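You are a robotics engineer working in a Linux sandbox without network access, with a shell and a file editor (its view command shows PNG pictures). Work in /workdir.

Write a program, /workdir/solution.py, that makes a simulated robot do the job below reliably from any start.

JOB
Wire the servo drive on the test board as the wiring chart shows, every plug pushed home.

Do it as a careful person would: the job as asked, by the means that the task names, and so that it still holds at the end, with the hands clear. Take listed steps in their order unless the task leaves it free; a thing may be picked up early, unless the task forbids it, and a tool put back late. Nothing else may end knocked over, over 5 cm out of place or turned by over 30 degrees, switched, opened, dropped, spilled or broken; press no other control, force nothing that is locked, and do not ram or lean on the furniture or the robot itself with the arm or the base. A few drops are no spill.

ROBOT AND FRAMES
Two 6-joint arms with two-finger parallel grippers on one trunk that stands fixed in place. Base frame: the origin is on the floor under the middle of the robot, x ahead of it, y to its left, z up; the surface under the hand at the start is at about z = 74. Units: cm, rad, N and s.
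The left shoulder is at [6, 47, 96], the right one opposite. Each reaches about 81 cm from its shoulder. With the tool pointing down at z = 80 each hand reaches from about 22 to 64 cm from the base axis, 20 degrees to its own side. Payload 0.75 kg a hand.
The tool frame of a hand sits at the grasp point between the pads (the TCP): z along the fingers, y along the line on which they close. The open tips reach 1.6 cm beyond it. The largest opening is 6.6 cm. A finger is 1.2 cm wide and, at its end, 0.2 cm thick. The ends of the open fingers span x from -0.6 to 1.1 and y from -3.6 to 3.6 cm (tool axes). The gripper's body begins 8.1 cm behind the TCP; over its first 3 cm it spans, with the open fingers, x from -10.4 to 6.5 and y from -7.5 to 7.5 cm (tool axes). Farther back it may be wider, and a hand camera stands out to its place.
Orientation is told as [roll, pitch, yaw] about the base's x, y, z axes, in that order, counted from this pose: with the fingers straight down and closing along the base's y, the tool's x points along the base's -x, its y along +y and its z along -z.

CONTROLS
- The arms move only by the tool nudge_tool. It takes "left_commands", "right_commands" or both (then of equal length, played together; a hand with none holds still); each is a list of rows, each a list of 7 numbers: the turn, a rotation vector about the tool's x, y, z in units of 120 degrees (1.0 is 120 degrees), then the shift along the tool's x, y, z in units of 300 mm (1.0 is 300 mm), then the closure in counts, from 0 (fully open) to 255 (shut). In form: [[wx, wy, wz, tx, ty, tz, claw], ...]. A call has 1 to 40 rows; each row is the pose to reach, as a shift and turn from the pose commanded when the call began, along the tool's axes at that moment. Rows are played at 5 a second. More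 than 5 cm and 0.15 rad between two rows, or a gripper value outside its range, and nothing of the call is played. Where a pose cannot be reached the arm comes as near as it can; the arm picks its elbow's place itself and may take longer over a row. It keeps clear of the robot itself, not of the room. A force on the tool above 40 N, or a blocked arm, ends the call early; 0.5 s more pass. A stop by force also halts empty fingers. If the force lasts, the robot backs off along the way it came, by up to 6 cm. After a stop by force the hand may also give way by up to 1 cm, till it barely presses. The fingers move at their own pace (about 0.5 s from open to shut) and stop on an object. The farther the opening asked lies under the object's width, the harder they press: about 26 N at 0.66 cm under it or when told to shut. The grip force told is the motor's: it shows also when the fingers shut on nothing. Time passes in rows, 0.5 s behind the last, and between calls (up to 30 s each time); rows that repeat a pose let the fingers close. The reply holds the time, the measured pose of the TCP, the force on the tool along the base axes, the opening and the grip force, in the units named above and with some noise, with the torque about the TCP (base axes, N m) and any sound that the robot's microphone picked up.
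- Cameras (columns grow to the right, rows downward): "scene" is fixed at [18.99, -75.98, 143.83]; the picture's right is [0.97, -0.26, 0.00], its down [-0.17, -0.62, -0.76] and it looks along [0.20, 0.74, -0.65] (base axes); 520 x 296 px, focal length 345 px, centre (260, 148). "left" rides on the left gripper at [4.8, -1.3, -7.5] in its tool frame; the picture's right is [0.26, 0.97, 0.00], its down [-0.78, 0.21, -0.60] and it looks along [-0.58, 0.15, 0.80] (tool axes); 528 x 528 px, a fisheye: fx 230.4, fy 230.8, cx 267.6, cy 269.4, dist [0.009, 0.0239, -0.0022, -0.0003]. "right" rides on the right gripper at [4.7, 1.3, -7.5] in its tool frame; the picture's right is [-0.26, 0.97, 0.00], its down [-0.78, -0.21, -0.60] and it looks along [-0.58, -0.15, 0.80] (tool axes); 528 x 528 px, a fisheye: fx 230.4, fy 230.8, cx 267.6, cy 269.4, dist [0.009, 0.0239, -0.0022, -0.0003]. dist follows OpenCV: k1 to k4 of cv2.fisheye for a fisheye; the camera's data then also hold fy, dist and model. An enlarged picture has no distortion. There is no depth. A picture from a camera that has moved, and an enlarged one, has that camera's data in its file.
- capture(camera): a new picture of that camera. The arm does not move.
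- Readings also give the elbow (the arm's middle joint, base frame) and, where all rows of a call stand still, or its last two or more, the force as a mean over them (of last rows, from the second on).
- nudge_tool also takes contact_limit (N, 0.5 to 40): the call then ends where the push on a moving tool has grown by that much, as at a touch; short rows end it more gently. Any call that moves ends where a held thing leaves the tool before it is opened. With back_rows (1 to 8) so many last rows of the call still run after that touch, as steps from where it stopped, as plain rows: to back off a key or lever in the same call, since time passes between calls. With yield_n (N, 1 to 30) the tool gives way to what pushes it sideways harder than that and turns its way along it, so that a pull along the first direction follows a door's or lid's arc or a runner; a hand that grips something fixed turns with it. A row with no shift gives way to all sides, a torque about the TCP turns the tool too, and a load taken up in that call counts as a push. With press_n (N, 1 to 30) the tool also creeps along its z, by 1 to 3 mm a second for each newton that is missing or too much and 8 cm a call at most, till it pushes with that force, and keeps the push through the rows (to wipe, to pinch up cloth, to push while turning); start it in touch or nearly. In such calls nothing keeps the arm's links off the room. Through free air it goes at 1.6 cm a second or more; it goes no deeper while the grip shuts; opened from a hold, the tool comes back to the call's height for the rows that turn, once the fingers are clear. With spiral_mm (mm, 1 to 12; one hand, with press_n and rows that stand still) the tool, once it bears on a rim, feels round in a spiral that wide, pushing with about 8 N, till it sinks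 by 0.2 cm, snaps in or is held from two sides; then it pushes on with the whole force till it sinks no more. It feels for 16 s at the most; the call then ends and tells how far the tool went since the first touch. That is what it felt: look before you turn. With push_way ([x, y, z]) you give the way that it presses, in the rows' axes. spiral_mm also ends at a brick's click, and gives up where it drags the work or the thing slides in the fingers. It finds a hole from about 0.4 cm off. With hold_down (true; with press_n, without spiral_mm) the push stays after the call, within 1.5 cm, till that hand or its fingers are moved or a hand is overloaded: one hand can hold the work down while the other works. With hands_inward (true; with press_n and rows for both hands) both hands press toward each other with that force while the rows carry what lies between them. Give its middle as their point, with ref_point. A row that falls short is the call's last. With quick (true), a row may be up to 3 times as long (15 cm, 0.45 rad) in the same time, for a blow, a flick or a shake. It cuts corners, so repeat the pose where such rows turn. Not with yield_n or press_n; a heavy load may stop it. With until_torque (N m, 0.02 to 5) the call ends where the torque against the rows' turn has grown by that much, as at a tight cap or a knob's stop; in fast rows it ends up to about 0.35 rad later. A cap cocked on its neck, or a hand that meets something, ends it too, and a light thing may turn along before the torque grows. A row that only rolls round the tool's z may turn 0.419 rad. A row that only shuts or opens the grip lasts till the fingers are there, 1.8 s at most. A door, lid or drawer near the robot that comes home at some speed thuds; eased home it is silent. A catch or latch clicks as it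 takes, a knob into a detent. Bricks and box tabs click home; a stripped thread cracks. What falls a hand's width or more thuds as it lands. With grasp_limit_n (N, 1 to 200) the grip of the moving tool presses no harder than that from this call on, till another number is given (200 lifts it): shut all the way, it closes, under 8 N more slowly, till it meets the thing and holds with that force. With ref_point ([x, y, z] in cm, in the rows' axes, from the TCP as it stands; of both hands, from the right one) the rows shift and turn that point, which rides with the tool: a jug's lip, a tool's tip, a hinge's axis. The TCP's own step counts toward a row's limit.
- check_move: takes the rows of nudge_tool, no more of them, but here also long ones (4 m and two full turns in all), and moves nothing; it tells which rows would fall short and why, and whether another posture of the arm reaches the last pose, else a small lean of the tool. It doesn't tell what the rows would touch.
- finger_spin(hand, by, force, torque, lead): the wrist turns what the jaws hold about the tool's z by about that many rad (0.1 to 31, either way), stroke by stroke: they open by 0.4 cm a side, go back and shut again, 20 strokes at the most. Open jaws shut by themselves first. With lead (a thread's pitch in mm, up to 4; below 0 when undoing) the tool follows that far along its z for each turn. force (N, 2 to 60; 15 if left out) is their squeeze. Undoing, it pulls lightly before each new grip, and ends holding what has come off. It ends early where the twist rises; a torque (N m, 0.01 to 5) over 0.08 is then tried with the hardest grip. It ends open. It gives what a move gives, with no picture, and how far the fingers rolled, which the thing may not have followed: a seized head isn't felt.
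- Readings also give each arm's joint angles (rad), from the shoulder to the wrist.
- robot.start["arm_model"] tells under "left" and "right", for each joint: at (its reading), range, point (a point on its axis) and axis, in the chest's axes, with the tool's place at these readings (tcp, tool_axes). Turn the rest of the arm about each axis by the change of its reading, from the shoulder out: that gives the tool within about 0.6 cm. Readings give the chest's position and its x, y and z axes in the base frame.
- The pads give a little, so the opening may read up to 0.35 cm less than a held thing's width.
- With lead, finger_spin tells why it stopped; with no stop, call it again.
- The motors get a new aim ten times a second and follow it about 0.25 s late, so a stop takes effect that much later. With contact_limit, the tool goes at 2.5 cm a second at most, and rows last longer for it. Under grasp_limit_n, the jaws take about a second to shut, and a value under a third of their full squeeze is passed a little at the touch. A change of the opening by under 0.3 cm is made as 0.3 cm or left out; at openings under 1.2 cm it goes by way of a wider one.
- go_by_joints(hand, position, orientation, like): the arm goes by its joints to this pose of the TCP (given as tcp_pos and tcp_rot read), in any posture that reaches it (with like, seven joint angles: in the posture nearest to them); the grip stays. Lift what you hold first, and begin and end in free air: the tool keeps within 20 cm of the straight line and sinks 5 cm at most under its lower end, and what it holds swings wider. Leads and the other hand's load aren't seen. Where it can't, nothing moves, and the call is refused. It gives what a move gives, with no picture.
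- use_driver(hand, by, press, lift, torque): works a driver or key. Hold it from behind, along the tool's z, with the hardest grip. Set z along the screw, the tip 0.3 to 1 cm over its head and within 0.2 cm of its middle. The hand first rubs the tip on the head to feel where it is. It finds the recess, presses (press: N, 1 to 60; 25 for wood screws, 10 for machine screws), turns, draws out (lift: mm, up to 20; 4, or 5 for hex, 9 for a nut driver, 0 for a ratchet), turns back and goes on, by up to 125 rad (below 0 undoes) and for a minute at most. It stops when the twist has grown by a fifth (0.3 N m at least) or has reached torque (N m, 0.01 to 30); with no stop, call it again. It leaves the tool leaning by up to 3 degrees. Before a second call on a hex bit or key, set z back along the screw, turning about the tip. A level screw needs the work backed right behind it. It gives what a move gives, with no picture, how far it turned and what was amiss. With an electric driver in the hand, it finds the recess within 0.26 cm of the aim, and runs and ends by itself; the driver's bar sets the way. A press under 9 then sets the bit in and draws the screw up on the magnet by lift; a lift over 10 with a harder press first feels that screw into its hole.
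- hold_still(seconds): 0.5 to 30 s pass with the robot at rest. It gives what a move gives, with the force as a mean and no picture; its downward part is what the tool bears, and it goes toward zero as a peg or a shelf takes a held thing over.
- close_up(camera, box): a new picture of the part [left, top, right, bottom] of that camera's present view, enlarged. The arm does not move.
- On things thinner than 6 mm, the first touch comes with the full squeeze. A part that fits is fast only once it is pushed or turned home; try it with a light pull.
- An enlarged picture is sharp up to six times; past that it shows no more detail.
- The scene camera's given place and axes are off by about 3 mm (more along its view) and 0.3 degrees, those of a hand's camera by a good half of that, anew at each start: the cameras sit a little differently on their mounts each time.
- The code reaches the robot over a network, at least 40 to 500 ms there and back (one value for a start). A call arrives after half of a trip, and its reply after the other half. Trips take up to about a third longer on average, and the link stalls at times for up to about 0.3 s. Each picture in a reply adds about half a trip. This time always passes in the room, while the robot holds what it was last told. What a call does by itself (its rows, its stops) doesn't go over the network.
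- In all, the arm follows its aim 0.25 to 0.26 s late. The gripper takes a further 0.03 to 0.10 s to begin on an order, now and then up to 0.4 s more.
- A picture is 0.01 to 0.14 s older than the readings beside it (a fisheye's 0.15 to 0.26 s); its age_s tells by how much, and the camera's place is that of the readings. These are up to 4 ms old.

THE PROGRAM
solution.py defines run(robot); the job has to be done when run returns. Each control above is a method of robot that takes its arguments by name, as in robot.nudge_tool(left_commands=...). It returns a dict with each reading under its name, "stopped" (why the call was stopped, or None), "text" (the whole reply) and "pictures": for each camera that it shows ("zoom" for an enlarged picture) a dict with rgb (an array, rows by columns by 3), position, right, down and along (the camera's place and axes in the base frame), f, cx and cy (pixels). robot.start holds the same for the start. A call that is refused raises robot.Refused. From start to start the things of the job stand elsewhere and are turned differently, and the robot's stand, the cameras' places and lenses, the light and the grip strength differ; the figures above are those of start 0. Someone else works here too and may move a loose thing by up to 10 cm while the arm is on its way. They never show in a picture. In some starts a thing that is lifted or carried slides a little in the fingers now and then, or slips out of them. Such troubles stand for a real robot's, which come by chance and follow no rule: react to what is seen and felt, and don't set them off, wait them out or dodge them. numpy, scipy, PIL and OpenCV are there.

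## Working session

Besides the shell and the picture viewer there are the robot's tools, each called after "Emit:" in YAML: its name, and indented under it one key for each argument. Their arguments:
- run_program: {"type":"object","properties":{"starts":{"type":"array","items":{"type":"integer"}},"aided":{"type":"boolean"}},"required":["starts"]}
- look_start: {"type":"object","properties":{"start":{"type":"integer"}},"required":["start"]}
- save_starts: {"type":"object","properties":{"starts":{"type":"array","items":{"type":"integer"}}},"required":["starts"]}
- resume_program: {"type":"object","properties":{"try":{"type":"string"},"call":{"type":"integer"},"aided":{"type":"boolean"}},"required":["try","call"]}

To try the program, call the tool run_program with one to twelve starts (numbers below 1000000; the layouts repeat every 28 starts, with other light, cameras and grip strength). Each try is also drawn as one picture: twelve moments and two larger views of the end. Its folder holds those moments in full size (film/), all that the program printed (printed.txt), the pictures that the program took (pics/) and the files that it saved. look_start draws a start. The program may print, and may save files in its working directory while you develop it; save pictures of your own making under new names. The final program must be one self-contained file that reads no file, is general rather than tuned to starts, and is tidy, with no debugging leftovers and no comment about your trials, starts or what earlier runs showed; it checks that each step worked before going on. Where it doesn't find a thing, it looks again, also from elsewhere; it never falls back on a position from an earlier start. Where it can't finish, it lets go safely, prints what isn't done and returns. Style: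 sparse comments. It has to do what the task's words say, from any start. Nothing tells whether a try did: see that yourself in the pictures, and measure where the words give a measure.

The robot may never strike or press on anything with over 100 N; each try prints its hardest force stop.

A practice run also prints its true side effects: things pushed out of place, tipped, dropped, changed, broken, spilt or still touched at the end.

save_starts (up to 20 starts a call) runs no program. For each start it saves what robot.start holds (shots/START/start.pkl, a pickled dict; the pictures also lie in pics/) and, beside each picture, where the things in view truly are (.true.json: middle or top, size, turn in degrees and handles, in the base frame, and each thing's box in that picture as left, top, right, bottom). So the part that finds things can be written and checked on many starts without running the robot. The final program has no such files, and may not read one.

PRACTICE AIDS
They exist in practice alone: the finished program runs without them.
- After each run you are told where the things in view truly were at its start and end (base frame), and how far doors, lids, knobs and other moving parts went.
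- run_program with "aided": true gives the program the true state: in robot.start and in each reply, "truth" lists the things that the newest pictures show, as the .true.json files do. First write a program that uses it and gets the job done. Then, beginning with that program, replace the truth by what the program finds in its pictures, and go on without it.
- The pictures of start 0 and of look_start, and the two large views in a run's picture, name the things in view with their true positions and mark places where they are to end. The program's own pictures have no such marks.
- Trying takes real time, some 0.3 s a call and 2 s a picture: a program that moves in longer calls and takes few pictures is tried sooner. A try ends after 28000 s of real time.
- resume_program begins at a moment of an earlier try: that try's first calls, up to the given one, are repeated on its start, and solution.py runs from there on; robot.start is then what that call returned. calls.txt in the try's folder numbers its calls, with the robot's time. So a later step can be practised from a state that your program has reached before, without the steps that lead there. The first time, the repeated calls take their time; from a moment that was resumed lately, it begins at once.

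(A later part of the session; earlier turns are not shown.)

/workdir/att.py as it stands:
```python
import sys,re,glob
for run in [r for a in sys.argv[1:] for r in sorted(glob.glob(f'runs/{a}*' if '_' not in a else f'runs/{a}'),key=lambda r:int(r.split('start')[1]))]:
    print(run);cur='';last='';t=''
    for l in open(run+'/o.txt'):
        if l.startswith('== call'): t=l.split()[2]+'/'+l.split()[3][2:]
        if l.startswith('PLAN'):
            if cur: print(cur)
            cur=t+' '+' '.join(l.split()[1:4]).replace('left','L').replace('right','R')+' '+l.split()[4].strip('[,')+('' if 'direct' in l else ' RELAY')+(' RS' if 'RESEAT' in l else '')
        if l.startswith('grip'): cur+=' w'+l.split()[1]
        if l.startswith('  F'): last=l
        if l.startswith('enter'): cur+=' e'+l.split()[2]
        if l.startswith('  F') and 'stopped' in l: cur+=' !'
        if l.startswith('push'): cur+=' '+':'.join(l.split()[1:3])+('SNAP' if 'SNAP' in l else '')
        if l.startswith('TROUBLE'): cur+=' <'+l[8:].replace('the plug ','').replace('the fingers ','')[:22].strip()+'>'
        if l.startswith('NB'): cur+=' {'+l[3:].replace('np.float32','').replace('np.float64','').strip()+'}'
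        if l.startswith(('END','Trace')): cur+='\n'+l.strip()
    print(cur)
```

Emit:
run_program:
  starts: [0,1,2,3,4,5,6,7]
  aided: true

```text
start 0: the program ran to its end; ended at 1238 s after 723 calls; force stops 14, the hardest at 50 N; side effects: none; picture: runs/022_start0/film.png
truly, at the start (base frame, cm): black lead middle [46.7, -7.6, 74.3]; black plug middle [45.5, 11.6, 74.7], turned 3.0 degrees; black plug middle [47.8, -26.9, 74.7], turned -177.0 degrees; yellow lead middle [39.9, -17.6, 74.3]; yellow plug middle [39.5, 1.7, 74.7], turned 1.0 degrees; yellow plug middle [40.0, -36.9, 74.7], turned -179.0 degrees; blue lead middle [35.7, -4.4, 74.4]; blue plug middle [35.0, 14.7, 74.8], turned 7.0 degrees; blue plug middle [31.0, -22.8, 74.8], turned 156.0 degrees; green lead middle [33.9, -15.6, 74.4]; green plug middle [35.5, 3.9, 74.8], turned -5.0 degrees; green plug middle [32.0, -35.1, 74.8], turned 175.0 degrees; red lead middle [30.6, 0.2, 74.3]; red plug middle [32.4, 26.3, 74.8], turned -4.0 degrees; red plug middle [28.5, -25.9, 74.8], turned 177.0 degrees; wiring chart middle [75.0, -1.7, 87.3], turned -89.0 degrees
truly, at the end (base frame, cm): black lead middle [40.8, 13.2, 75.6]; black plug middle [48.6, 21.6, 75.2], turned -114.0 degrees; black plug middle [50.7, 2.7, 78.2], turned -88.0 degrees; yellow lead middle [41.1, 6.4, 76.5]; yellow plug middle [50.8, 14.6, 78.2], turned -92.0 degrees; yellow plug middle [50.8, -1.8, 78.2], turned -90.0 degrees; blue lead middle [40.6, -20.7, 76.2]; blue plug middle [50.8, -15.6, 78.2], turned -90.0 degrees; blue plug middle [50.8, -25.5, 78.2], turned -90.0 degrees; green lead middle [41.8, -22.3, 76.8]; green plug middle [50.8, -11.0, 78.2], turned -90.0 degrees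; green plug middle [50.8, -33.5, 78.1], turned -90.0 degrees; red lead middle [40.5, -24.2, 76.3]; red plug middle [50.8, -6.4, 78.2], turned -90.0 degrees; red plug middle [50.8, -42.0, 78.1], turned -91.0 degrees
Not done: the black lead is not home in a POWER socket.
Not done: the black lead is not home in a POWER socket.

start 1: the program ran to its end; ended at 1220 s after 807 calls; force stops 8, the hardest at 50 N; side effects: none; picture: runs/022_start1/film.png
truly, at the start (base frame, cm): black lead middle [44.8, 6.4, 74.3]; black plug middle [42.8, 25.6, 74.7], turned 6.0 degrees; black plug middle [46.7, -12.8, 74.7], turned -174.0 degrees; yellow lead middle [36.1, -6.5, 74.3]; yellow plug middle [32.2, 12.4, 74.7], turned 12.0 degrees; yellow plug middle [40.0, -25.4, 74.7], turned -166.0 degrees; blue lead middle [39.4, 16.8, 74.4]; blue plug middle [39.0, 36.1, 74.8], turned -1.0 degrees; blue plug middle [40.2, -2.6, 74.8], turned -174.0 degrees; green lead middle [40.9, 2.9, 74.5]; green plug middle [36.2, 21.7, 74.8], turned 5.0 degrees; green plug middle [50.0, -14.2, 74.9], turned -146.0 degrees; red lead middle [28.4, 11.2, 74.3]; red plug middle [28.9, 37.4, 74.8], turned -1.0 degrees; red plug middle [27.6, -14.9, 74.8], turned 179.0 degrees
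truly, at the end (base frame, cm): black lead middle [40.3, 20.8, 75.6]; black plug middle [50.8, 29.5, 78.2], turned -91.0 degrees; black plug middle [48.7, 12.5, 75.0], turned -73.0 degrees; yellow lead middle [42.2, 19.0, 76.0]; yellow plug middle [50.7, 24.6, 78.2], turned -93.0 degrees; yellow plug middle [50.7, 8.1, 78.1], turned -89.0 degrees; blue lead middle [40.5, -11.3, 76.1]; blue plug middle [50.7, -5.6, 78.2], turned -90.0 degrees; blue plug middle [50.7, -15.5, 78.2], turned -90.0 degrees; green lead middle [41.8, -12.2, 76.5]; green plug middle [50.7, -1.0, 78.2], turned -90.0 degrees; green plug middle [50.7, -23.5, 78.3], turned -90.0 degrees; red lead middle [40.5, -14.2, 76.3]; red plug middle [50.8, 3.6, 78.2], turned -89.0 degrees; red plug middle [50.8, -32.0, 78.2], turned -90.0 degrees
Not done: the black lead is not home in a POWER socket.

start 2: the program ran to its end; ended at 1232 s after 765 calls; force stops 9, the hardest at 58 N; side effects: none; picture: runs/022_start2/film.png
truly, at the start (base frame, cm): black lead middle [34.9, -0.9, 74.3]; black plug middle [36.9, 18.3, 74.7], turned -6.0 degrees; black plug middle [32.7, -20.1, 74.7], turned 174.0 degrees; yellow lead middle [34.9, -10.1, 74.4]; yellow plug middle [35.0, 9.2, 74.7], turned -2.0 degrees; yellow plug middle [34.8, -29.4, 74.7], turned 180.0 degrees; blue lead middle [33.1, 12.3, 74.4]; blue plug middle [33.1, 31.6, 74.8], turned 0.0 degrees; blue plug middle [32.9, -7.1, 74.8], turned 180.0 degrees; green lead middle [28.2, -9.6, 74.4]; green plug middle [30.7, 9.8, 74.8], turned -8.0 degrees; green plug middle [25.4, -29.0, 74.8], turned 172.0 degrees; red lead middle [26.0, 4.0, 74.3]; red plug middle [27.1, 30.1, 74.8], turned -3.0 degrees; red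 plug middle [24.5, -22.1, 74.8], turned 177.0 degrees; wiring chart middle [69.4, -3.9, 87.3], turned -89.0 degrees
truly, at the end (base frame, cm): black lead middle [36.3, 16.6, 76.3]; black plug middle [45.8, 24.5, 78.3], turned -90.0 degrees; black plug middle [45.7, 7.7, 78.1], turned -87.0 degrees; yellow lead middle [36.1, 11.3, 76.3]; yellow plug middle [45.7, 19.5, 78.2], turned -90.0 degrees; yellow plug middle [45.8, 3.2, 78.2], turned -89.0 degrees; blue lead middle [35.6, -16.1, 76.1]; blue plug middle [45.8, -10.6, 78.2], turned -90.0 degrees; blue plug middle [45.8, -20.5, 78.2], turned -89.0 degrees; green lead middle [36.8, -17.1, 76.8]; green plug middle [45.8, -6.0, 78.2], turned -91.0 degrees; green plug middle [45.8, -28.5, 78.3], turned -91.0 degrees; red lead middle [37.1, -21.0, 76.6]; red plug middle [45.8, -1.4, 78.2], turned -91.0 degrees; red plug middle [45.8, -37.0, 78.2], turned -91.0 degrees
Not done: the black lead is not home in a POWER socket.

start 3: the program ran to its end; ended at 1213 s after 775 calls; force stops 12, the hardest at 61 N; side effects: none; picture: runs/022_start3/film.png
truly, at the start (base frame, cm): black lead middle [40.3, 9.7, 74.3]; black plug middle [38.7, 28.9, 74.7], turned 4.0 degrees; black plug middle [41.7, -9.6, 74.7], turned -175.0 degrees; yellow lead middle [32.9, -6.3, 74.3]; yellow plug middle [29.7, 12.8, 74.7], turned 9.0 degrees; yellow plug middle [36.0, -25.3, 74.7], turned -171.0 degrees; blue lead middle [39.9, -6.3, 74.4]; blue plug middle [37.7, 12.9, 74.8], turned 6.0 degrees; blue plug middle [41.8, -25.6, 74.8], turned -174.0 degrees; green lead middle [31.0, -13.6, 74.4]; green plug middle [28.7, 5.8, 74.8], turned 6.0 degrees; green plug middle [33.1, -33.1, 74.8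], turned -174.0 degrees; red lead middle [26.8, 2.2, 74.3]; red plug middle [28.6, 28.2, 74.8], turned -4.0 degrees; red plug middle [24.8, -23.9, 74.8], turned 176.0 degrees; wiring chart middle [68.7, -4.0, 87.3], turned -88.0 degrees
truly, at the end (base frame, cm): black lead middle [36.1, 15.7, 76.1]; black plug middle [45.8, 24.5, 78.2], turned -91.0 degrees; black plug middle [45.3, 7.5, 77.8], turned -81.0 degrees; yellow lead middle [36.1, 11.2, 76.3]; yellow plug middle [45.8, 19.5, 78.2], turned -90.0 degrees; yellow plug middle [45.8, 3.2, 78.2], turned -90.0 degrees; blue lead middle [35.6, -15.8, 76.2]; blue plug middle [45.8, -10.6, 78.2], turned -90.0 degrees; blue plug middle [45.7, -20.5, 78.2], turned -90.0 degrees; green lead middle [36.8, -17.3, 77.0]; green plug middle [45.8, -6.0, 78.3], turned -90.0 degrees; green plug middle [45.8, -28.5, 78.2], turned -90.0 degrees; red lead middle [35.5, -19.1, 76.4]; red plug middle [45.8, -1.4, 78.2], turned -91.0 degrees; red plug middle [45.8, -37.0, 78.2], turned -91.0 degrees
Not done: the black lead is not home in a POWER socket.

start 4: the program ran to its end; ended at 1238 s after 758 calls; force stops 11, the hardest at 52 N; side effects: none; picture: runs/022_start4/film.png
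truly, at the start (base frame, cm): black lead middle [44.3, 8.4, 74.4]; black plug middle [43.4, 27.7, 74.7], turned 4.0 degrees; black plug middle [43.0, -10.8, 74.8], turned 170.0 degrees; yellow lead middle [45.1, -10.2, 74.3]; yellow plug middle [41.3, 8.7, 74.7], turned 16.0 degrees; yellow plug middle [47.4, -29.4, 74.7], turned -173.0 degrees; blue lead middle [43.2, 16.0, 74.5]; blue plug middle [38.8, 34.8, 74.8], turned 10.0 degrees; blue plug middle [47.3, -2.9, 74.8], turned -174.0 degrees; green lead middle [35.1, -0.4, 74.4]; green plug middle [34.6, 19.1, 74.8], turned -1.0 degrees; green plug middle [36.6, -20.0, 74.8], turned -176.0 degrees; red lead middle [32.2, 12.3, 74.3]; red plug middle [32.3, 38.5, 74.8], turned 0.0 degrees; red plug middle [31.8, -13.8, 74.8], turned 179.0 degrees
truly, at the end (base frame, cm): black lead middle [35.5, 24.4, 75.6]; black plug middle [36.8, 34.7, 74.7], turned -70.0 degrees; black plug middle [50.8, 17.9, 78.2], turned -92.0 degrees; yellow lead middle [42.6, 18.0, 76.1]; yellow plug middle [50.8, 29.4, 78.2], turned -87.0 degrees; yellow plug middle [50.8, 13.1, 78.2], turned -87.0 degrees; blue lead middle [40.5, -5.4, 76.1]; blue plug middle [50.7, -0.6, 78.1], turned -92.0 degrees; blue plug middle [50.8, -10.5, 78.2], turned -90.0 degrees; green lead middle [41.8, -7.4, 77.0]; green plug middle [50.8, 4.0, 78.3], turned -89.0 degrees; green plug middle [50.8, -18.5, 78.2], turned -90.0 degrees; red lead middle [40.4, -9.3, 76.2]; red plug middle [50.7, 8.5, 78.2], turned -88.0 degrees; red plug middle [50.8, -27.0, 78.2], turned -91.0 degrees; wiring chart middle [74.4, 5.8, 87.3], turned -91.0 degrees
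Not done: the black lead is not home in a POWER socket.

start 5: the program ran to its end; ended at 1223 s after 766 calls; force stops 7, the hardest at 44 N; side effects: none; picture: runs/022_start5/film.png
truly, at the start (base frame, cm): black lead middle [47.4, 7.5, 74.3]; black plug middle [48.7, 26.8, 74.7], turned -4.0 degrees; black plug middle [45.5, -11.7, 74.7], turned 174.0 degrees; yellow lead middle [48.0, -5.9, 74.3]; yellow plug middle [50.7, 13.2, 74.7], turned -14.0 degrees; yellow plug middle [46.9, -25.2, 74.7], turned 178.0 degrees; blue lead middle [37.9, 14.1, 74.4]; blue plug middle [37.7, 33.4, 74.8], turned 0.0 degrees; blue plug middle [40.7, -4.9, 74.8], turned -163.0 degrees; green lead middle [29.4, -5.3, 74.4]; green plug middle [27.9, 14.2, 74.8], turned 4.0 degrees; green plug middle [30.7, -24.8, 74.8], turned -176.0 degrees; red lead middle [35.3, 5.2, 74.3]; red plug middle [33.1, 31.3, 74.8], turned 5.0 degrees; red plug middle [37.3, -20.9, 74.8], turned -175.0 degrees
truly, at the end (base frame, cm): black lead middle [41.2, 21.4, 76.3]; black plug middle [50.6, 29.6, 78.3], turned -94.0 degrees; black plug middle [50.8, 12.8, 78.2], turned -91.0 degrees; yellow lead middle [41.1, 16.2, 76.3]; yellow plug middle [50.8, 24.5, 78.2], turned -90.0 degrees; yellow plug middle [50.8, 8.2, 78.2], turned -90.0 degrees; blue lead middle [40.7, -9.2, 76.1]; blue plug middle [50.8, -5.6, 78.2], turned -91.0 degrees; blue plug middle [50.7, -15.5, 78.1], turned -90.0 degrees; green lead middle [41.8, -12.2, 76.6]; green plug middle [50.7, -1.0, 78.2], turned -89.0 degrees; green plug middle [50.8, -23.5, 78.2], turned -90.0 degrees; red lead middle [41.0, -15.6, 76.2]; red plug middle [50.8, 3.6, 78.2], turned -89.0 degrees; red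 plug middle [50.8, -32.0, 78.2], turned -90.0 degrees
Not done: the black lead is not home in a POWER socket.
Not done: the black lead is not home in a POWER socket.

start 6: the program ran to its end; ended at 1245 s after 685 calls; force stops 6, the hardest at 48 N; side effects: none; picture: runs/022_start6/film.png
truly, at the start (base frame, cm): black lead middle [42.4, 5.3, 74.4]; black plug middle [43.9, 24.6, 74.7], turned -5.0 degrees; black plug middle [39.6, -13.7, 74.8], turned 165.0 degrees; yellow lead middle [38.0, -18.2, 74.3]; yellow plug middle [38.4, 1.1, 74.7], turned -1.0 degrees; yellow plug middle [37.4, -37.4, 74.7], turned 179.0 degrees; blue lead middle [40.7, -1.3, 74.3]; blue plug middle [38.0, 17.8, 74.8], turned 7.0 degrees; blue plug middle [43.0, -20.5, 74.8], turned -178.0 degrees; green lead middle [30.6, -21.2, 74.4]; green plug middle [29.5, -1.6, 74.8], turned 3.0 degrees; green plug middle [31.3, -40.8, 74.8], turned -177.0 degrees; red lead middle [31.0, -1.3, 74.3]; red plug middle [28.2, 24.7, 74.8], turned 6.0 degrees; red plug middle [33.5, -27.3, 74.8], turned -174.0 degrees; wiring chart middle [68.7, -7.0, 87.3], turned -89.0 degrees
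truly, at the end (base frame, cm): black lead middle [36.4, 11.7, 75.9]; black plug middle [45.7, 19.5, 78.2], turned -90.0 degrees; black plug middle [45.7, 2.8, 78.2], turned -90.0 degrees; yellow lead middle [36.1, 6.3, 76.4]; yellow plug middle [45.7, 14.5, 78.2], turned -91.0 degrees; yellow plug middle [45.8, -1.8, 78.2], turned -90.0 degrees; blue lead middle [36.6, -24.1, 76.2]; blue plug middle [45.8, -15.7, 78.2], turned -88.0 degrees; blue plug middle [45.8, -25.6, 78.2], turned -87.0 degrees; green lead middle [37.2, -24.2, 76.7]; green plug middle [45.7, -11.1, 78.2], turned -87.0 degrees; green plug middle [45.8, -33.5, 78.2], turned -90.0 degrees; red lead middle [35.6, -24.1, 75.9]; red plug middle [45.7, -6.4, 78.2], turned -90.0 degrees; red plug middle [45.8, -42.0, 78.2], turned -90.0 degrees; wiring chart middle [68.7, -7.0, 87.3], turned -89.0 degrees
Not done: the black lead is not home in a POWER socket.

start 7: the program ran to its end; ended at 1217 s after 670 calls; force stops 7, the hardest at 56 N; side effects: none; picture: runs/022_start7/film.png
truly, at the start (base frame, cm): black lead middle [37.2, 3.2, 74.5]; black plug middle [39.0, 22.3, 74.7], turned 1.0 degrees; black plug middle [33.9, -15.7, 74.7], turned 173.0 degrees; yellow lead middle [35.7, 2.2, 74.4]; yellow plug middle [30.1, 20.7, 74.7], turned 11.0 degrees; yellow plug middle [41.1, -16.2, 74.7], turned -166.0 degrees; blue lead middle [34.3, 11.5, 74.4]; blue plug middle [35.0, 30.8, 74.8], turned -2.0 degrees; blue plug middle [33.5, -7.8, 74.8], turned -177.0 degrees; green lead middle [30.0, -14.0, 74.4]; green plug middle [30.4, 5.5, 74.8], turned -2.0 degrees; green plug middle [29.4, -33.6, 74.8], turned 178.0 degrees; red lead middle [25.8, 11.0,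 74.3]; red plug middle [25.9, 37.1, 74.8], turned -1.0 degrees; red plug middle [25.3, -15.2, 74.8], turned 179.0 degrees
truly, at the end (base frame, cm): black lead middle [35.2, 21.5, 75.5]; black plug middle [43.1, 31.3, 75.2], turned -101.0 degrees; black plug middle [45.8, 12.8, 78.2], turned -90.0 degrees; yellow lead middle [36.3, 15.1, 76.7]; yellow plug middle [45.8, 24.4, 78.2], turned -88.0 degrees; yellow plug middle [45.8, 8.1, 78.2], turned -88.0 degrees; blue lead middle [36.1, -9.6, 76.3]; blue plug middle [45.8, -5.6, 78.2], turned -90.0 degrees; blue plug middle [45.8, -15.5, 78.2], turned -93.0 degrees; green lead middle [37.0, -12.2, 76.0]; green plug middle [45.8, -1.0, 78.2], turned -90.0 degrees; green plug middle [45.8, -23.5, 78.2], turned -91.0 degrees; red lead middle [37.5, -16.3, 76.5]; red plug middle [45.8, 3.6, 78.2], turned -90.0 degrees; red plug middle [45.8, -32.0, 78.2], turned -90.0 degrees; wiring chart middle [69.2, 6.2, 87.3], turned -88.0 degrees
Not done: the black lead is not home in a POWER socket.
Not done: the black lead is not home in a POWER socket.
```

```bash
cd /workdir && python3 att.py 022 | cut -c1-170
```

```text
runs/022_start0
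27/60 black 25.87 L 0.3 w2.09 e0.39 21:0.86SNAP
58/119 black 9.2 L 0.72 w2.09 e0.45 24:0.96SNAP
90/177 yellow 20.87 R 0.5 RELAY w1.48
108/212 yellow 20.87 L 0.5 w1.48 e0.24 e0.34 ! 27:0.85
152/288 yellow 20.87 L 0.5 RS w1.48 30:1.04SNAP
172/317 yellow 4.6 R 0.72 w1.48 e0.3 18:1.18SNAP
201/370 blue -19.12 R 0.4 w1.44 {draw -38 0} e0.45 15:1.03SNAP
232/429 blue -9.2 R 0.5 w1.44 e0.39 21:1.19SNAP
264/485 green -27.09 R 0.5 w1.48 {draw -38 0} e0.34 18:1.14SNAP
294/538 green -4.6 R 0.5 w1.44 e0.36 21:1.16SNAP
326/594 red -35.53 R 0.5 w1.48 {draw -51 0} e0.51 18:1.16SNAP
357/650 red 0.0 R 0.5 w1.44 e0.35 ! 24:1.04SNAP {not home black 9.2} {not home black 25.87}
431/760 black 25.87 L 0.72 RS w2.09 ! 39:1.22
450/785 black 25.87 L 0.5 RS w2.09 ! 39:1.37
470/810 black 25.87 L 0.5 RS
475/815 black 9.2 L 0.72 RS {search []}
479/820 black 25.87 L TOW w0.0 {search []}
498/854 black 25.87 L TOW w0.0 {search []}
518/890 black 25.87 L TOW w0.0 {search []}
538/925 black 25.87 L TOW w0.0
558/962 black 25.87 L 0.5 w2.09 {draw 47 0} e0.38 ! 24:0.91
590/1022 black 25.87 L 0.5 RS w2.09 ! 27:1.03
608/1048 black 25.87 L 0.6 RS {search []}
613/1053 black 25.87 L TOW w0.0
632/1088 black 25.87 L 0.5 w2.09 e0.38 ! 27:1.06
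662/1140 black 25.87 L 0.5 RS w2.09 0:0.91
672/1154 black 25.87 L 0.5 RS {search []}
677/1159 black 25.87 L TOW w0.0 {search []}
696/1193 black 25.87 L TOW w0.0
END t=1238 calls 723
runs/022_start1
27/54 yellow 20.87 L 0.5 w1.48 e-0.08 e0.32 18:0.91SNAP
62/107 yellow 4.6 L 0.5 w1.48 e0.33 21:0.89SNAP
92/156 blue -19.12 R 0.3 w1.46 {draw -38 0} e0.34 21:0.99SNAP
124/208 blue -9.2 R 0.72 w1.46 e0.5 12:0.85SNAP
153/255 green -27.09 R 0.6 RELAY <came down on something>
173/290 green -27.09 L TOW w0.28
189/319 green -27.09 R 0.5 w1.46 {draw -38 0} e0.34 24:1.0SNAP
221/368 green -4.6 R 0.72 w1.46 e0.48 ! 30:0.89
258/426 green -4.6 R 0.72 RS w1.43 15:1.01SNAP
273/446 black 25.87 L 0.5 <another lead lies over>
293/480 black 25.87 L TOW w0.2
309/509 black 25.87 L 0.5 w2.07 {draw 47 0} e-0.24 e0.31 21:0.76SNAP
351/570 black 9.2 L 0.5 w2.07 e-0.31 e0.33 ! 36:0.6
395/632 black 9.2 L 0.5 RS w2.13 27:0.8SNAP
414/655 red -35.53 R 0.5 w1.46 {draw -51 0} e0.43 18:1.02SNAP {search [(1.01)]}
444/701 red 0.0 L 0.5 w1.46 e0.34 18:1.17SNAP {not home black 9.2} {not home black 25.87}
519/799 black 25.87 L 0.5 RS
523/802 black 9.2 L 0.4 RS {search []}
527/806 black 25.87 L TOW w0.0 {search []}
545/833 black 25.87 L TOW w0.0 {search []}
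565/863 black 25.87 L TOW w0.0 {search []}
585/893 black 25.87 L TOW w0.0 {search []}
605/924 black 25.87 L TOW w0.25
625/956 black 25.87 L 0.5 w2.1 {draw 47 0} e-0.2 e0.01 e-0.05 e-0.06 e-0.05 e0.36 18:0.82SNAP {search []}
682/1036 black 9.2 L TOW w0.0 {search []}
700/1065 black 9.2 L TOW w1.85 {search []}
719/1094 black 9.2 L TOW w0.0
739/1125 black 9.2 L 0.5 w2.07 e0.29 ! 33:0.26
776/1179 black 9.2 L 0.5 RS
781/1183 black 9.2 L 0.5 w2.35 <did not close on alone>
END t=1219 calls 807
runs/022_start2
27/56 yellow 20.87 L 0.5 w1.49 e0.39 24:1.17SNAP
57/106 yellow 4.6 L 0.5 w1.54 e-0.57 e-0.36 e-0.22 e-0.66 e-0.6 e-0.59 <does not go in>
128/227 yellow 4.6 L 0.5 w1.5 e0.41 18:0.99SNAP
157/274 black 25.87 L 0.5 w2.09 {draw 47 0} e0.51 18:1.06SNAP
186/320 black 9.2 L 0.5 w2.09 e0.37 18:1.1SNAP
216/370 blue -19.12 R 0.5 w1.46 {draw -38 0} e0.46 18:1.06SNAP
247/422 blue -9.2 R 0.5 w1.46 e0.51 21:1.17SNAP
280/473 green -27.09 R 0.5 w1.44 {draw -38 0} e0.41 21:1.35SNAP
313/527 green -4.6 R 0.5 w1.46 e0.47 21:1.13SNAP
347/582 red -35.53 R 0.5 w1.46 {draw -51 0} e0.44 21:1.37SNAP
379/634 red 0.0 L 0.15 RELAY <another lead lies over>
398/668 red 0.0 R TOW w0.22
414/697 red 0.0 R 0.6 w1.46 e0.62 21:1.14SNAP {not home black 9.2} {not home black 25.87}
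487/791 black 25.87 L 0.5 RS
491/794 black 9.2 L 0.5 RS {search []}
495/798 black 25.87 L TOW w0.0 {search []}
513/827 black 25.87 L TOW w0.0 {search []}
533/859 black 25.87 L TOW w0.0 {search []}
553/890 black 25.87 L TOW w0.0 {search []}
573/922 black 25.87 L TOW <the cord is not where> {search []}
594/953 black 25.87 L TOW <the cord is not where> {search []}
613/982 black 25.87 L TOW w0.0
631/1012 black 25.87 L 0.5 w2.09 {draw 47 0} e0.4 18:1.13SNAP {search []}
660/1060 black 9.2 L TOW w0.0 {search []}
678/1090 black 9.2 L TOW w0.0 {search []}
698/1122 black 9.2 L TOW w0.0 {search []}
718/1156 black 9.2 L TOW w0.0 {search []}
738/1190 black 9.2 L TOW w0.0
END t=1232 calls 765
runs/022_start3
27/54 black 25.87 L 0.5 w2.07 e0.43 12:0.69SNAP
53/98 black 9.2 L 0.6 w2.11 e0.07 e0.34 15:0.97SNAP
89/155 yellow 20.87 L 0.5 w1.48 e0.03 e0.31 18:1.04SNAP
124/208 yellow 4.6 L 0.5 w1.48 e0.42 18:0.87SNAP
155/259 blue -19.12 R 0.4 w1.44 {draw -38 0} e0.3 15:1.06SNAP
183/304 blue -9.2 R 0.5 w1.48 e0.43 18:1.12SNAP
215/356 green -27.09 R 0.5 w1.44 {draw -38 0} e0.39 18:1.21SNAP
247/407 green -4.6 R 0.5 w1.44 e0.43 24:1.2SNAP
280/457 red -35.53 R 0.5 w1.48 {draw -51 0} e0.37 18:1.15SNAP
312/512 red 0.0 R 0.72 w1.48 e0.56 15:1.08SNAP {not home black 9.2} {not home black 25.87}
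382/600 black 25.87 L 0.5 RS
386/603 black 9.2 L 0.72 RS {search []}
390/607 black 25.87 L TOW w0.0 {search []}
408/635 black 25.87 L TOW <the cord is not where> {search []}
429/666 black 25.87 L TOW <the cord is not where> {search []}
448/694 black 25.87 L TOW w0.0 {search []}
466/723 black 25.87 L TOW w0.0 {search [(0.31)]}
486/756 black 25.87 L TOW w0.0 {search []}
506/791 black 25.87 L TOW w0.22
526/825 black 25.87 L 0.5 w2.52 <did not close on alone>
546/857 black 25.87 L 0.4 w2.29 {draw 47 0} e0.54 27:1.68
578/905 black 25.87 L 0.6 RS
582/908 black 25.87 L 0.4 w2.11 {draw 47 0} e0.33 15:0.91SNAP {search []}
610/954 black 9.2 L TOW w0.0 {search []}
628/983 black 9.2 L TOW w0.0 {search []}
648/1014 black 9.2 L TOW w0.0 {search []}
668/1047 black 9.2 L TOW w0.0 {search []}
688/1079 black 9.2 L TOW w0.0 {search []}
708/1111 black 9.2 L TOW w0.0 {search []}
728/1143 black 9.2 L TOW w0.0 {search []}
748/1174 black 9.2 L TOW w0.0
END t=1213 calls 775
runs/022_start4
27/58 yellow 20.87 L 0.3 w1.48 e0.32 21:0.92SNAP
56/109 yellow 4.6 L 0.5 w1.52 e0.45 15:1.06SNAP
84/159 blue -19.12 L 0.5 RELAY w1.44
102/192 blue -19.12 R 0.5 w1.44 {draw -38 0} e0.32 18:1.26SNAP
132/246 blue -9.2 L TOW w0.23
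150/280 blue -9.2 R 0.72 w1.44 e0.45 ! 27:0.96SNAP
181/330 black 25.87 L 0.4 w2.09 {draw 47 0} e0.31 ! 30:0.67
216/387 black 25.87 L 0.4 RS w2.09 ! 30:0.86
235/412 black 25.87 L 0.4 RS w2.13 ! 30:0.9
254/437 black 25.87 L 0.4 RS {search []}
259/441 black 25.87 L TOW w0.0
278/474 green -27.09 R 0.5 w1.44 {draw -38 0} e0.37 18:1.22SNAP
307/523 green -4.6 L 0.6 w1.44 e0.34 21:1.44SNAP
340/579 black 25.87 L 0.3 w2.09 e0.38 ! 30:1.11
372/628 black 25.87 L 0.4 RS w2.09 27:1.33SNAP
390/650 black 9.2 L 0.3 w2.09 e0.44 18:1.01SNAP
422/704 red -35.53 R 0.5 <another lead lies over>
439/734 red -35.53 R TOW w0.27
455/766 red -35.53 R 0.5 w1.44 {draw -51 0} e0.5 18:1.21SNAP
486/818 red 0.0 L 0.5 w1.44 e0.4 15:1.07SNAP {not home black 25.87}
557/918 black 25.87 L 0.4 RS w2.09 ! 39:1.16
578/945 black 25.87 L 0.4 RS {search []}
583/950 black 25.87 L TOW w0.0 {search []}
602/980 black 25.87 L TOW w1.41 {search []}
621/1011 black 25.87 L TOW w0.0 {search []}
639/1042 black 25.87 L TOW w0.0 {search []}
659/1074 black 25.87 L TOW w0.0 {search []}
679/1107 black 25.87 L TOW w0.0 {search []}
699/1141 black 25.87 L TOW w1.44 {search []}
718/1172 black 25.87 L TOW w1.37 {search []}
735/1199 black 25.87 L TOW w0.0
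END t=1237 calls 758
runs/022_start5
27/56 black 25.87 L 0.4 w2.33 <did not close on alone>
47/92 black 25.87 L 0.4 w2.33 <did not close on alone> <the cord is out of rea>
82/153 black 25.87 L 0.5 w2.33 <did not close on alone>
102/190 black 25.87 L 0.4 w2.33 <did not close on alone> <the cord is out of rea>
137/250 black 25.87 L 0.5 w2.33 <did not close on alone>
157/286 black 25.87 L 0.5 w2.3 e0.45 18:0.93SNAP
187/337 black 9.2 L 0.5 w2.1 e0.36 24:0.88SNAP {search [(0.41)]}
218/386 yellow 20.87 R TOW w0.33
238/426 yellow 20.87 L 0.3 w1.5 e0.32 21:0.97SNAP
269/477 yellow 4.6 L 0.5 w1.5 e0.42 24:0.97SNAP
303/533 blue -19.12 R 0.3 w1.48 {draw -38 0} e0.35 18:1.05SNAP
334/586 blue -9.2 R 0.6 w1.48 e0.31 21:1.06SNAP
365/638 green -27.09 R 0.5 w1.45 {draw -38 0} e0.45 ! 27:1.07SNAP {search [(1.0)]}
399/691 green -4.6 R 0.72 w1.48 e0.55 ! 30:0.7
443/765 green -4.6 R 0.6 RS w1.5 ! 30:0.67
462/789 green -4.6 R 0.72 RS w1.48 ! 30:0.78
481/813 green -4.6 R 0.72 RS w1.48 0:0.68
492/829 green -4.6 R 0.5 RS w1.48 ! 30:0.73
511/853 green -4.6 R 0.6 RS w1.5 ! 27:0.85
529/876 green -4.6 R 0.72 RS w1.48 0:0.62
540/891 green -4.6 R 0.6 RS w1.48 ! 30:0.74
558/913 green -4.6 R 0.6 RS w1.5 15:0.97SNAP
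573/934 red -35.53 R 0.5 w1.48 {draw -51 0} e0.03 e0.34 24:1.12SNAP
619/1009 red 0.0 R 0.5 RELAY w1.48
639/1047 red 0.0 L 0.5 w1.48 e0.31 21:1.07SNAP {not home black 9.2} {not home black 25.87}
713/1149 black 25.87 L 0.5 RS
717/1152 black 9.2 L 0.4 RS {search []}
721/1156 black 25.87 L TOW w0.0 {search []}
739/1185 black 25.87 L TOW w0.0
END t=1223 calls 766
runs/022_start6
27/61 black 25.87 L 0.4 w2.11 e0.39 24:1.04SNAP
57/115 black 9.2 L 0.6 w2.08 e0.35 15:0.8SNAP
87/172 yellow 20.87 R 0.5 RELAY w1.49
105/208 yellow 20.87 L 0.5 w1.49 e0.4 15:0.89SNAP
136/271 yellow 4.6 R 0.6 w1.49 e0.32 18:0.97SNAP
167/330 blue -19.12 R 0.5 w1.45 {draw -38 0} e0.33 18:1.09SNAP
197/386 blue -9.2 R 0.5 w1.45 e0.48 15:1.08SNAP
228/444 green -27.09 R 0.5 w1.45 {draw -38 0} e0.52 15:1.1SNAP
261/507 green -4.6 R 0.5 w1.45 e0.44 21:1.09SNAP {search [(0.4)]}
294/566 red -35.53 R 0.6 <another lead lies over> {search [(0.42)]}
315/606 red -35.53 R TOW w0.3
333/643 red -35.53 R 0.6 w1.45 {draw -51 0} e0.33 21:1.1SNAP
369/710 red 0.0 R 0.5 w1.45 e-0.03 e0.43 18:0.93SNAP {not home black 9.2} {not home black 25.87}
447/825 black 25.87 L 0.5 RS
451/829 black 9.2 L 0.72 RS {search []}
455/834 black 25.87 L TOW w0.36 {search []}
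473/866 black 25.87 L TOW <the cord is not where> {search []}
494/902 black 25.87 L TOW w0.0 {search []}
512/935 black 25.87 L TOW w0.0 {search []}
532/973 black 25.87 L TOW w0.17
550/1008 black 25.87 L 0.5 w2.08 {draw 47 0} e-0.21 e-0.29 e0.24 e-0.3 e0.28 ! 36:0.57
622/1136 black 25.87 L 0.5 RS {search []}
627/1141 black 25.87 L TOW w0.0
646/1176 black 25.87 L 0.5 w2.08 {draw 47 0} e0.48 12:0.63SNAP
END t=1245 calls 685
runs/022_start7
27/62 black 25.87 L 0.5 w2.11 e0.31 21:1.09SNAP
55/114 black 9.2 L 0.5 w2.27 e0.53 ! 18:0.66
84/176 black 9.2 L 0.5 RS
89/181 black 9.2 L 0.5 w2.09 e0.4 15:0.94SNAP
119/235 yellow 20.87 L 0.5 <another lead lies over>
136/269 yellow 20.87 L TOW w0.27
152/301 yellow 20.87 L 0.5 w1.51 e0.32 18:1.03SNAP
179/352 yellow 4.6 L 0.5 w1.49 e0.42 18:1.0SNAP
210/410 blue -19.12 L TOW w0.0
226/443 green -27.09 R 0.5 w1.46 {draw -38 0} e0.39 21:1.06SNAP
259/504 green -4.6 R 0.72 w1.48 e0.34 18:1.12SNAP
290/563 blue -19.12 R 0.5 w1.46 {draw -47 0} e0.53 21:1.1SNAP
325/631 blue -9.2 R 0.5 w1.48 e0.36 21:1.16SNAP
358/694 red -35.53 R 0.5 w1.46 {draw -51 0} e0.41 15:1.11SNAP
390/758 red 0.0 L 0.0 RELAY <another lead lies over>
409/795 red 0.0 R TOW w0.25
425/828 red 0.0 R 0.6 w1.48 e0.32 ! 27:0.89
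457/886 red 0.0 L 0.72 RS w1.48 ! 30:0.96
479/923 red 0.0 L 0.72 RS w1.48 12:1.01SNAP {not home black 9.2} {not home black 25.87}
534/996 black 25.87 L 0.4 RS
538/1000 black 9.2 L 0.6 RS w2.09 ! 39:1.16
559/1031 black 9.2 L 0.4 RS {search []}
564/1036 black 25.87 L TOW w0.0 {search []}
583/1068 black 25.87 L TOW w0.0 {search []}
603/1103 black 25.87 L TOW w0.0 {search []}
623/1138 black 25.87 L TOW w0.0 {search []}
643/1172 black 25.87 L TOW w0.0
END t=1216 calls 670
```

```bash
cd /workdir && grep -h "^examine black" runs/022_start*/o.txt | cut -c1-140 | head -70; echo; grep -h "^examine" runs/022_start*/o.txt | grep -v black | awk '{print $2,$3,$4,$5,$6,$7,$8,$9,$10,$11,$12,$13,$14,$15,$16,$17,$18,$19,$20}' | cut -c1-120 | head -30
```

```text
examine black 9.2 True [-0.21 -0.02 -0.01 -0.   -0.    0.01] 0.07 0 T[ 1.16  0.69 -0.12] 1 91
examine black 9.2 True [-0.   -0.02  0.03 -0.    0.01  0.01] 0.17 0 T[ 1.16  0.69 -0.13] 1 91
examine black 25.87 True [-0.01  0.02  0.03 -0.    0.01 -0.01] 0.16 0 T[ 0.79  0.72 -0.13] 1 89
examine black 25.87 True [-0.01  0.01  0.03  0.    0.01 -0.  ] 0.23 0 T[ 0.79  0.72 -0.13] 1 89
examine black 25.87 False [ 0.03  0.03 -0.01 -0.   -0.   -0.01] 0.27 0 T[ 0.79  0.72 -0.13] 1 89
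examine black 25.87 False [ 0.29  0.04 -0.16  0.   -0.06 -0.01] 0.27 0 T[ 0.89  0.72 -0.13] 1 90
examine black 25.87 False [-0.09  0.04 -0.08 -0.   -0.03 -0.01] 0.17 0 T[ 0.89  0.72 -0.03] 1 87
examine black 9.2 False [ 0.27  0.02 -0.18 -0.   -0.07 -0.01] 0.21 0 T[ 1.16  0.69 -0.12] 1 91
examine black 25.87 False [-0.15  0.07 -0.05 -0.   -0.02 -0.02] 0.33 0 T[ 0.4   0.72 -0.04] 1 86
examine black 25.87 False [-0.09  0.07 -0.07  0.   -0.03 -0.02] 0.19 0 T[ 0.5   0.72 -0.04] 1 86
examine black 25.87 False [ 0.14  0.02 -0.07 -0.   -0.03 -0.  ] 0.26 0 T[ 0.69  0.73 -0.04] 2 87
examine black 25.87 False [-0.05  0.09 -0.09 -0.   -0.03 -0.03] 0.18 0 T[ 0.69  0.73 -0.04] -0 87
examine black 9.2 False [-0.21  0.    0.05 -0.    0.02 -0.  ] 0.25 0 T[ 0.15 -0.26 -0.09] -0 88
examine black 9.2 True [-0.13  0.04 -0.   -0.   -0.   -0.02] 0.15 0 T[ 0.34 -0.16 -0.31] -2 92
examine black 9.2 True [-0.1   0.03 -0.    0.   -0.   -0.01] 0.15 0 T[ 0.35 -0.17 -0.31] -2 92
examine black 25.87 True [-0.03  0.01  0.03  0.    0.01 -0.  ] 0.13 0 T[ 0.5  -0.24 -0.31] -0 92
examine black 25.87 True [-0.    0.    0.02 -0.    0.01 -0.  ] 0.17 0 T[ 0.5  -0.24 -0.31] -0 92
examine black 25.87 False [-0.07  0.04  0.04  0.    0.01 -0.01] 0.16 0 T[ 0.5  -0.24 -0.31] -0 92
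examine black 9.2 False [-0.09  0.06 -0.01  0.   -0.   -0.02] 0.18 0 T[ 0.36 -0.16 -0.31] -2 92
examine black 9.2 False [-0.23  0.02  0.03  0.    0.01 -0.01] 0.17 1 T[-1.54 -0.37 -3.32] 17 75
examine black 9.2 True [-0.35  0.02 -0.02 -0.   -0.01 -0.01] 0.06 0 T[ 1.45 -0.01  0.23] -0 88
examine black 9.2 True [ 0.11  0.01  0.05  0.    0.02 -0.  ] 0.24 0 T[ 1.45 -0.01  0.23] -0 88
examine black 25.87 True [-0.29 -0.01 -0.02  0.   -0.01  0.  ] 0.08 0 T[1.49 0.02 0.13] -0 89
examine black 25.87 True [ 0.07 -0.02  0.04 -0.    0.02  0.01] 0.19 0 T[1.49 0.02 0.13] -0 89
examine black 25.87 False [-0.11  0.02 -0.12 -0.   -0.04 -0.01] 0.11 0 T[1.49 0.02 0.13] -0 89
examine black 9.2 False [-0.27  0.06 -0.09  0.   -0.03 -0.02] 0.12 0 T[ 1.45 -0.01  0.23] -0 88
examine black 9.2 True [-0.22 -0.05 -0.   -0.   -0.    0.02] 0.08 0 T[ 0.97 -0.43  0.06] -1 90
examine black 9.2 True [ 0.08 -0.01  0.02 -0.    0.01  0.  ] 0.19 0 T[ 0.97 -0.43  0.06] -1 90
examine black 25.87 True [-0.03 -0.02  0.02 -0.    0.01  0.01] 0.15 0 T[ 1.04 -0.4   0.06] -1 90
examine black 25.87 True [-0.03 -0.02  0.03  0.    0.01  0.01] 0.2 0 T[ 1.04 -0.4   0.06] -1 90
examine black 25.87 False [-0.03 -0.02  0.02  0.    0.01  0.01] 0.15 0 T[ 1.04 -0.4   0.06] -1 90
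examine black 9.2 False [ 0.21  0.01 -0.09 -0.   -0.03 -0.  ] 0.21 0 T[ 0.97 -0.43  0.06] -1 90
examine black 25.87 False [-0.25 -0.02 -0.01 -0.   -0.    0.01] 0.17 1 T[-0.76  0.62 -3.42] -36 90
examine black 25.87 False [-0.2   0.07  0.01 -0.    0.   -0.03] 0.29 0 T[1.14 0.06 0.24] -1 86
examine black 25.87 False [-0.09  0.07 -0.07  0.   -0.03 -0.03] 0.3 0 T[1.24 0.07 0.25] 0 86
examine black 25.87 False [-0.08  0.07 -0.08  0.   -0.03 -0.03] 0.22 0 T[1.23 0.07 0.15] 0 87
examine black 25.87 False [-0.17  0.07 -0.05  0.   -0.02 -0.02] 0.32 0 T[1.13 0.05 0.25] 0 85
examine black 9.2 True [-0.29  0.07 -0.1  -0.   -0.04 -0.02] 0.17 0 T[1.65 0.01 0.16] 0 87
examine black 9.2 True [ 0.19  0.03 -0.01 -0.   -0.   -0.01] 0.29 0 T[1.65 0.01 0.16] 0 87
examine black 25.87 True [ 0.04  0.02  0.06  0.    0.02 -0.01] 0.19 0 T[1.51 0.04 0.16] 0 88
examine black 25.87 True [ 0.03  0.02  0.05 -0.    0.02 -0.01] 0.15 0 T[1.51 0.04 0.16] 0 88
examine black 25.87 False [ 0.17  0.05 -0.07  0.   -0.02 -0.02] 0.26 0 T[1.51 0.04 0.16] 0 88
examine black 25.87 False [-0.02  0.05  0.04  0.    0.02 -0.02] 0.14 0 T[1.51 0.04 0.16] -1 87
examine black 9.2 True [-0.29  0.02 -0.   -0.   -0.   -0.01] 0.05 0 T[0.88 0.19 0.15] -1 91
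examine black 9.2 True [ 0.05  0.    0.02 -0.    0.01 -0.  ] 0.21 0 T[0.88 0.19 0.15] -1 91
examine black 25.87 True [-0.29  0.01 -0.01  0.   -0.   -0.  ] 0.07 0 T[0.78 0.22 0.15] 0 90
examine black 25.87 True [ 0.07 -0.01  0.02 -0.    0.01  0.  ] 0.19 0 T[0.78 0.22 0.15] 0 90
examine black 25.87 False [-0.18  0.01 -0.    0.   -0.   -0.  ] 0.09 0 T[0.78 0.22 0.15] 0 90
examine black 9.2 False [ 0.03  0.01  0.02  0.    0.01 -0.  ] 0.17 0 T[0.88 0.19 0.15] -1 91
examine black 9.2 True [-0.2  -0.04  0.02 -0.    0.01  0.02] 0.08 0 T[1.08 0.46 0.  ] 0 90
examine black 9.2 True [ 0.08 -0.02  0.02  0.    0.01  0.01] 0.2 0 T[ 1.08  0.46 -0.  ] 0 90
examine black 25.87 True [ 0.07  0.    0.04 -0.    0.02 -0.  ] 0.19 0 T[ 0.96  0.49 -0.01] 0 90
examine black 25.87 True [ 0.07  0.    0.03  0.    0.01 -0.  ] 0.24 0 T[ 0.96  0.49 -0.01] 0 90
examine black 25.87 False [ 0.11  0.02 -0.    0.   -0.   -0.01] 0.21 0 T[ 0.96  0.49 -0.01] 0 90
examine black 9.2 False [ 0.28  0.01 -0.13  0.   -0.05 -0.  ] 0.19 0 T[ 1.09  0.46 -0.01] 0 90
examine black 25.87 False [-0.04  0.09  0.03 -0.    0.01 -0.03] 0.16 0 T[ 0.76  0.59 -0.02] -2 89
examine black 9.2 False [-0.19 -0.   -0.03 -0.   -0.02  0.  ] 0.19 1 T[-3.08 -1.5  -3.36] -9 90
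examine black 9.2 True [-0.05  0.01  0.03 -0.    0.01 -0.01] 0.19 0 T[1.04 0.01 0.05] -1 90
examine black 9.2 True [-0.04  0.01  0.02  0.    0.01 -0.  ] 0.24 0 T[1.04 0.01 0.05] -1 90
examine black 25.87 True [ 0.02 -0.03  0.04  0.    0.01  0.01] 0.2 0 T[1.01 0.04 0.05] 1 90
examine black 25.87 True [ 0.02 -0.04  0.04 -0.    0.01  0.01] 0.25 0 T[1.02 0.04 0.05] 1 90
examine black 25.87 False [ 0.01 -0.03  0.03  0.    0.01  0.01] 0.22 0 T[1.02 0.04 0.05] 1 90
examine black 9.2 False [ 0.11  0.04 -0.09  0.   -0.03 -0.01] 0.27 0 T[1.04 0.01 0.05] -1 90
examine black 9.2 False [ 0.08 -0.    0.03 -0.    0.01  0.  ] 0.22 0 T[1.14 0.01 0.05] 0 90

yellow 20.87 False [-0.09 0.04 0.05 0. 0.03 0. ] 0.86 0 T[0.78 0.65 0.01] 1 87  
red -35.53 True [ 0.2 0. -0.12 -0. -0.05 -0. ] 0.87 0 T[ 1.88 0.62 -0.21] -0 91
green -27.09 True [ 0.24 0. -0.2 -0. -0.08 0. ] 0.95 0 T[ 1.74 0.68 -0.21] 1 91
blue -19.12 True [ 0.1 0.02 -0.06 -0. -0.03 0. ] 0.88 0 T[ 1.62 0.71 -0.11] 1 90
blue -9.2 True [ 0.16 0.03 -0.04 -0. -0.02 -0.01] 0.83 0 T[ 1.46 0.69 -0.12] 1 90 
green -4.6 True [ 0.24 0.01 -0.13 0. -0.05 0. ] 0.89 0 T[ 1.39 0.69 -0.12] 1 90
red 0.0 True [ 0.18 0.03 -0.1 -0. -0.04 -0.01] 0.91 0 T[ 1.31 0.69 -0.12] 1 91 
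yellow 4.6 True [ 0.08 0.01 0.01 -0. 0. 0. ] 0.82 0 T[ 1.24 0.69 -0.12] 1 90
yellow 20.87 True [ 0.06 0.09 -0.02 0. -0.01 -0.03] 0.78 0 T[ 0.97 0.72 -0.12] -1 90 
green -4.6 False [-0.02 0.02 -0.09 -0. -0.04 -0. ] 0.91 0 T[ 0.21 -0.26 -0.2 ] -0 90
red -35.53 True [ 0.01 -0. 0.01 -0. -0. -0.01] 0.63 0 T[ 0.31 -0.32 -0.19] -0 91 
green -27.09 True [ 0.08 0.01 -0.02 -0. -0.01 -0.01] 0.95 0 T[ 0.24 -0.27 -0.1 ] -0 88
blue -19.12 True [-0.03 0.02 0.02 0. -0. 0. ] 0.88 0 T[ 0.27 -0.24 -0.2 ] -0 90
blue -9.2 True [ 0.02 0. 0.01 -0. -0. 0.01] 0.7 0 T[ 0.29 -0.26 -0.2 ] -0 91
green -4.6 True [ 0.1 -0.02 -0.07 -0. -0.03 0.01] 0.89 0 T[ 0.31 -0.26 -0.2 ] -0 89
red 0.0 True [ 0.14 -0.01 -0.02 0. -0.02 0.01] 0.84 0 T[ 0.42 -0.26 -0.2 ] 1 90
yellow 4.6 True [-0.04 0.11 0.08 0. 0.02 -0.04] 0.79 0 T[ 0.33 -0.16 -0.2 ] -3 90 
yellow 20.87 True [-0.07 0.12 0.12 0. 0.03 -0.05] 0.81 0 T[ 0.38 -0.13 -0.21] -3 90  
red -35.53 True [ 0.12 0.03 -0.04 -0. -0.02 -0.02] 0.91 0 T[ 1.37 -0.08 0.12] -1 90 
green -27.09 True [ 0.17 0.03 -0.05 0. -0.01 -0.01] 0.89 0 T[ 1.38 -0.02 0.22] -1 89 
blue -19.12 True [ 0.1 0. -0.05 -0. -0.03 0.01] 0.84 0 T[1.4 0.01 0.13] 1 91  
blue -9.2 True [ 0.13 0.03 0. -0. -0.01 -0.01] 0.73 0 T[ 1.42 -0.01 0.13] -0 90 
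green -4.6 True [ 0.2 0.01 -0.14 0. -0.05 -0. ] 0.79 0 T[ 1.42 -0.01 0.13] -1 90
red 0.0 True [ 0.14 0.03 -0.06 0. -0.03 -0.01] 0.91 0 T[ 1.43 -0.01 0.14] -1 91 
yellow 4.6 True [ 0.13 -0. -0.05 0. -0.02 0.02] 0.82 0 T[ 1.44 -0.01 0.13] 1 90 
yellow 20.87 True [ 0.07 0.05 -0.07 -0. -0.03 -0. ] 0.79 0 T[1.37 0.02 0.13] -0 91 
red -35.53 True [ 0.13 0.02 -0.02 -0. -0.01 -0.01] 0.98 0 T[ 0.52 -0.5 0.06] -2 90 
green -27.09 True [ 0.2 -0. -0.09 0. -0.04 0.01] 0.91 0 T[ 0.6 -0.44 0.06] -1 90 
blue -19.12 True [0. 0.01 0.03 0. 0.01 0.01] 0.91 0 T[ 0.59 -0.41 0.06] -1 89  
blue -9.2 True [ 0.1 0.02 0.02 -0. 0. -0. ] 0.83 0 T[ 0.78 -0.43 0.06] -1 91
```

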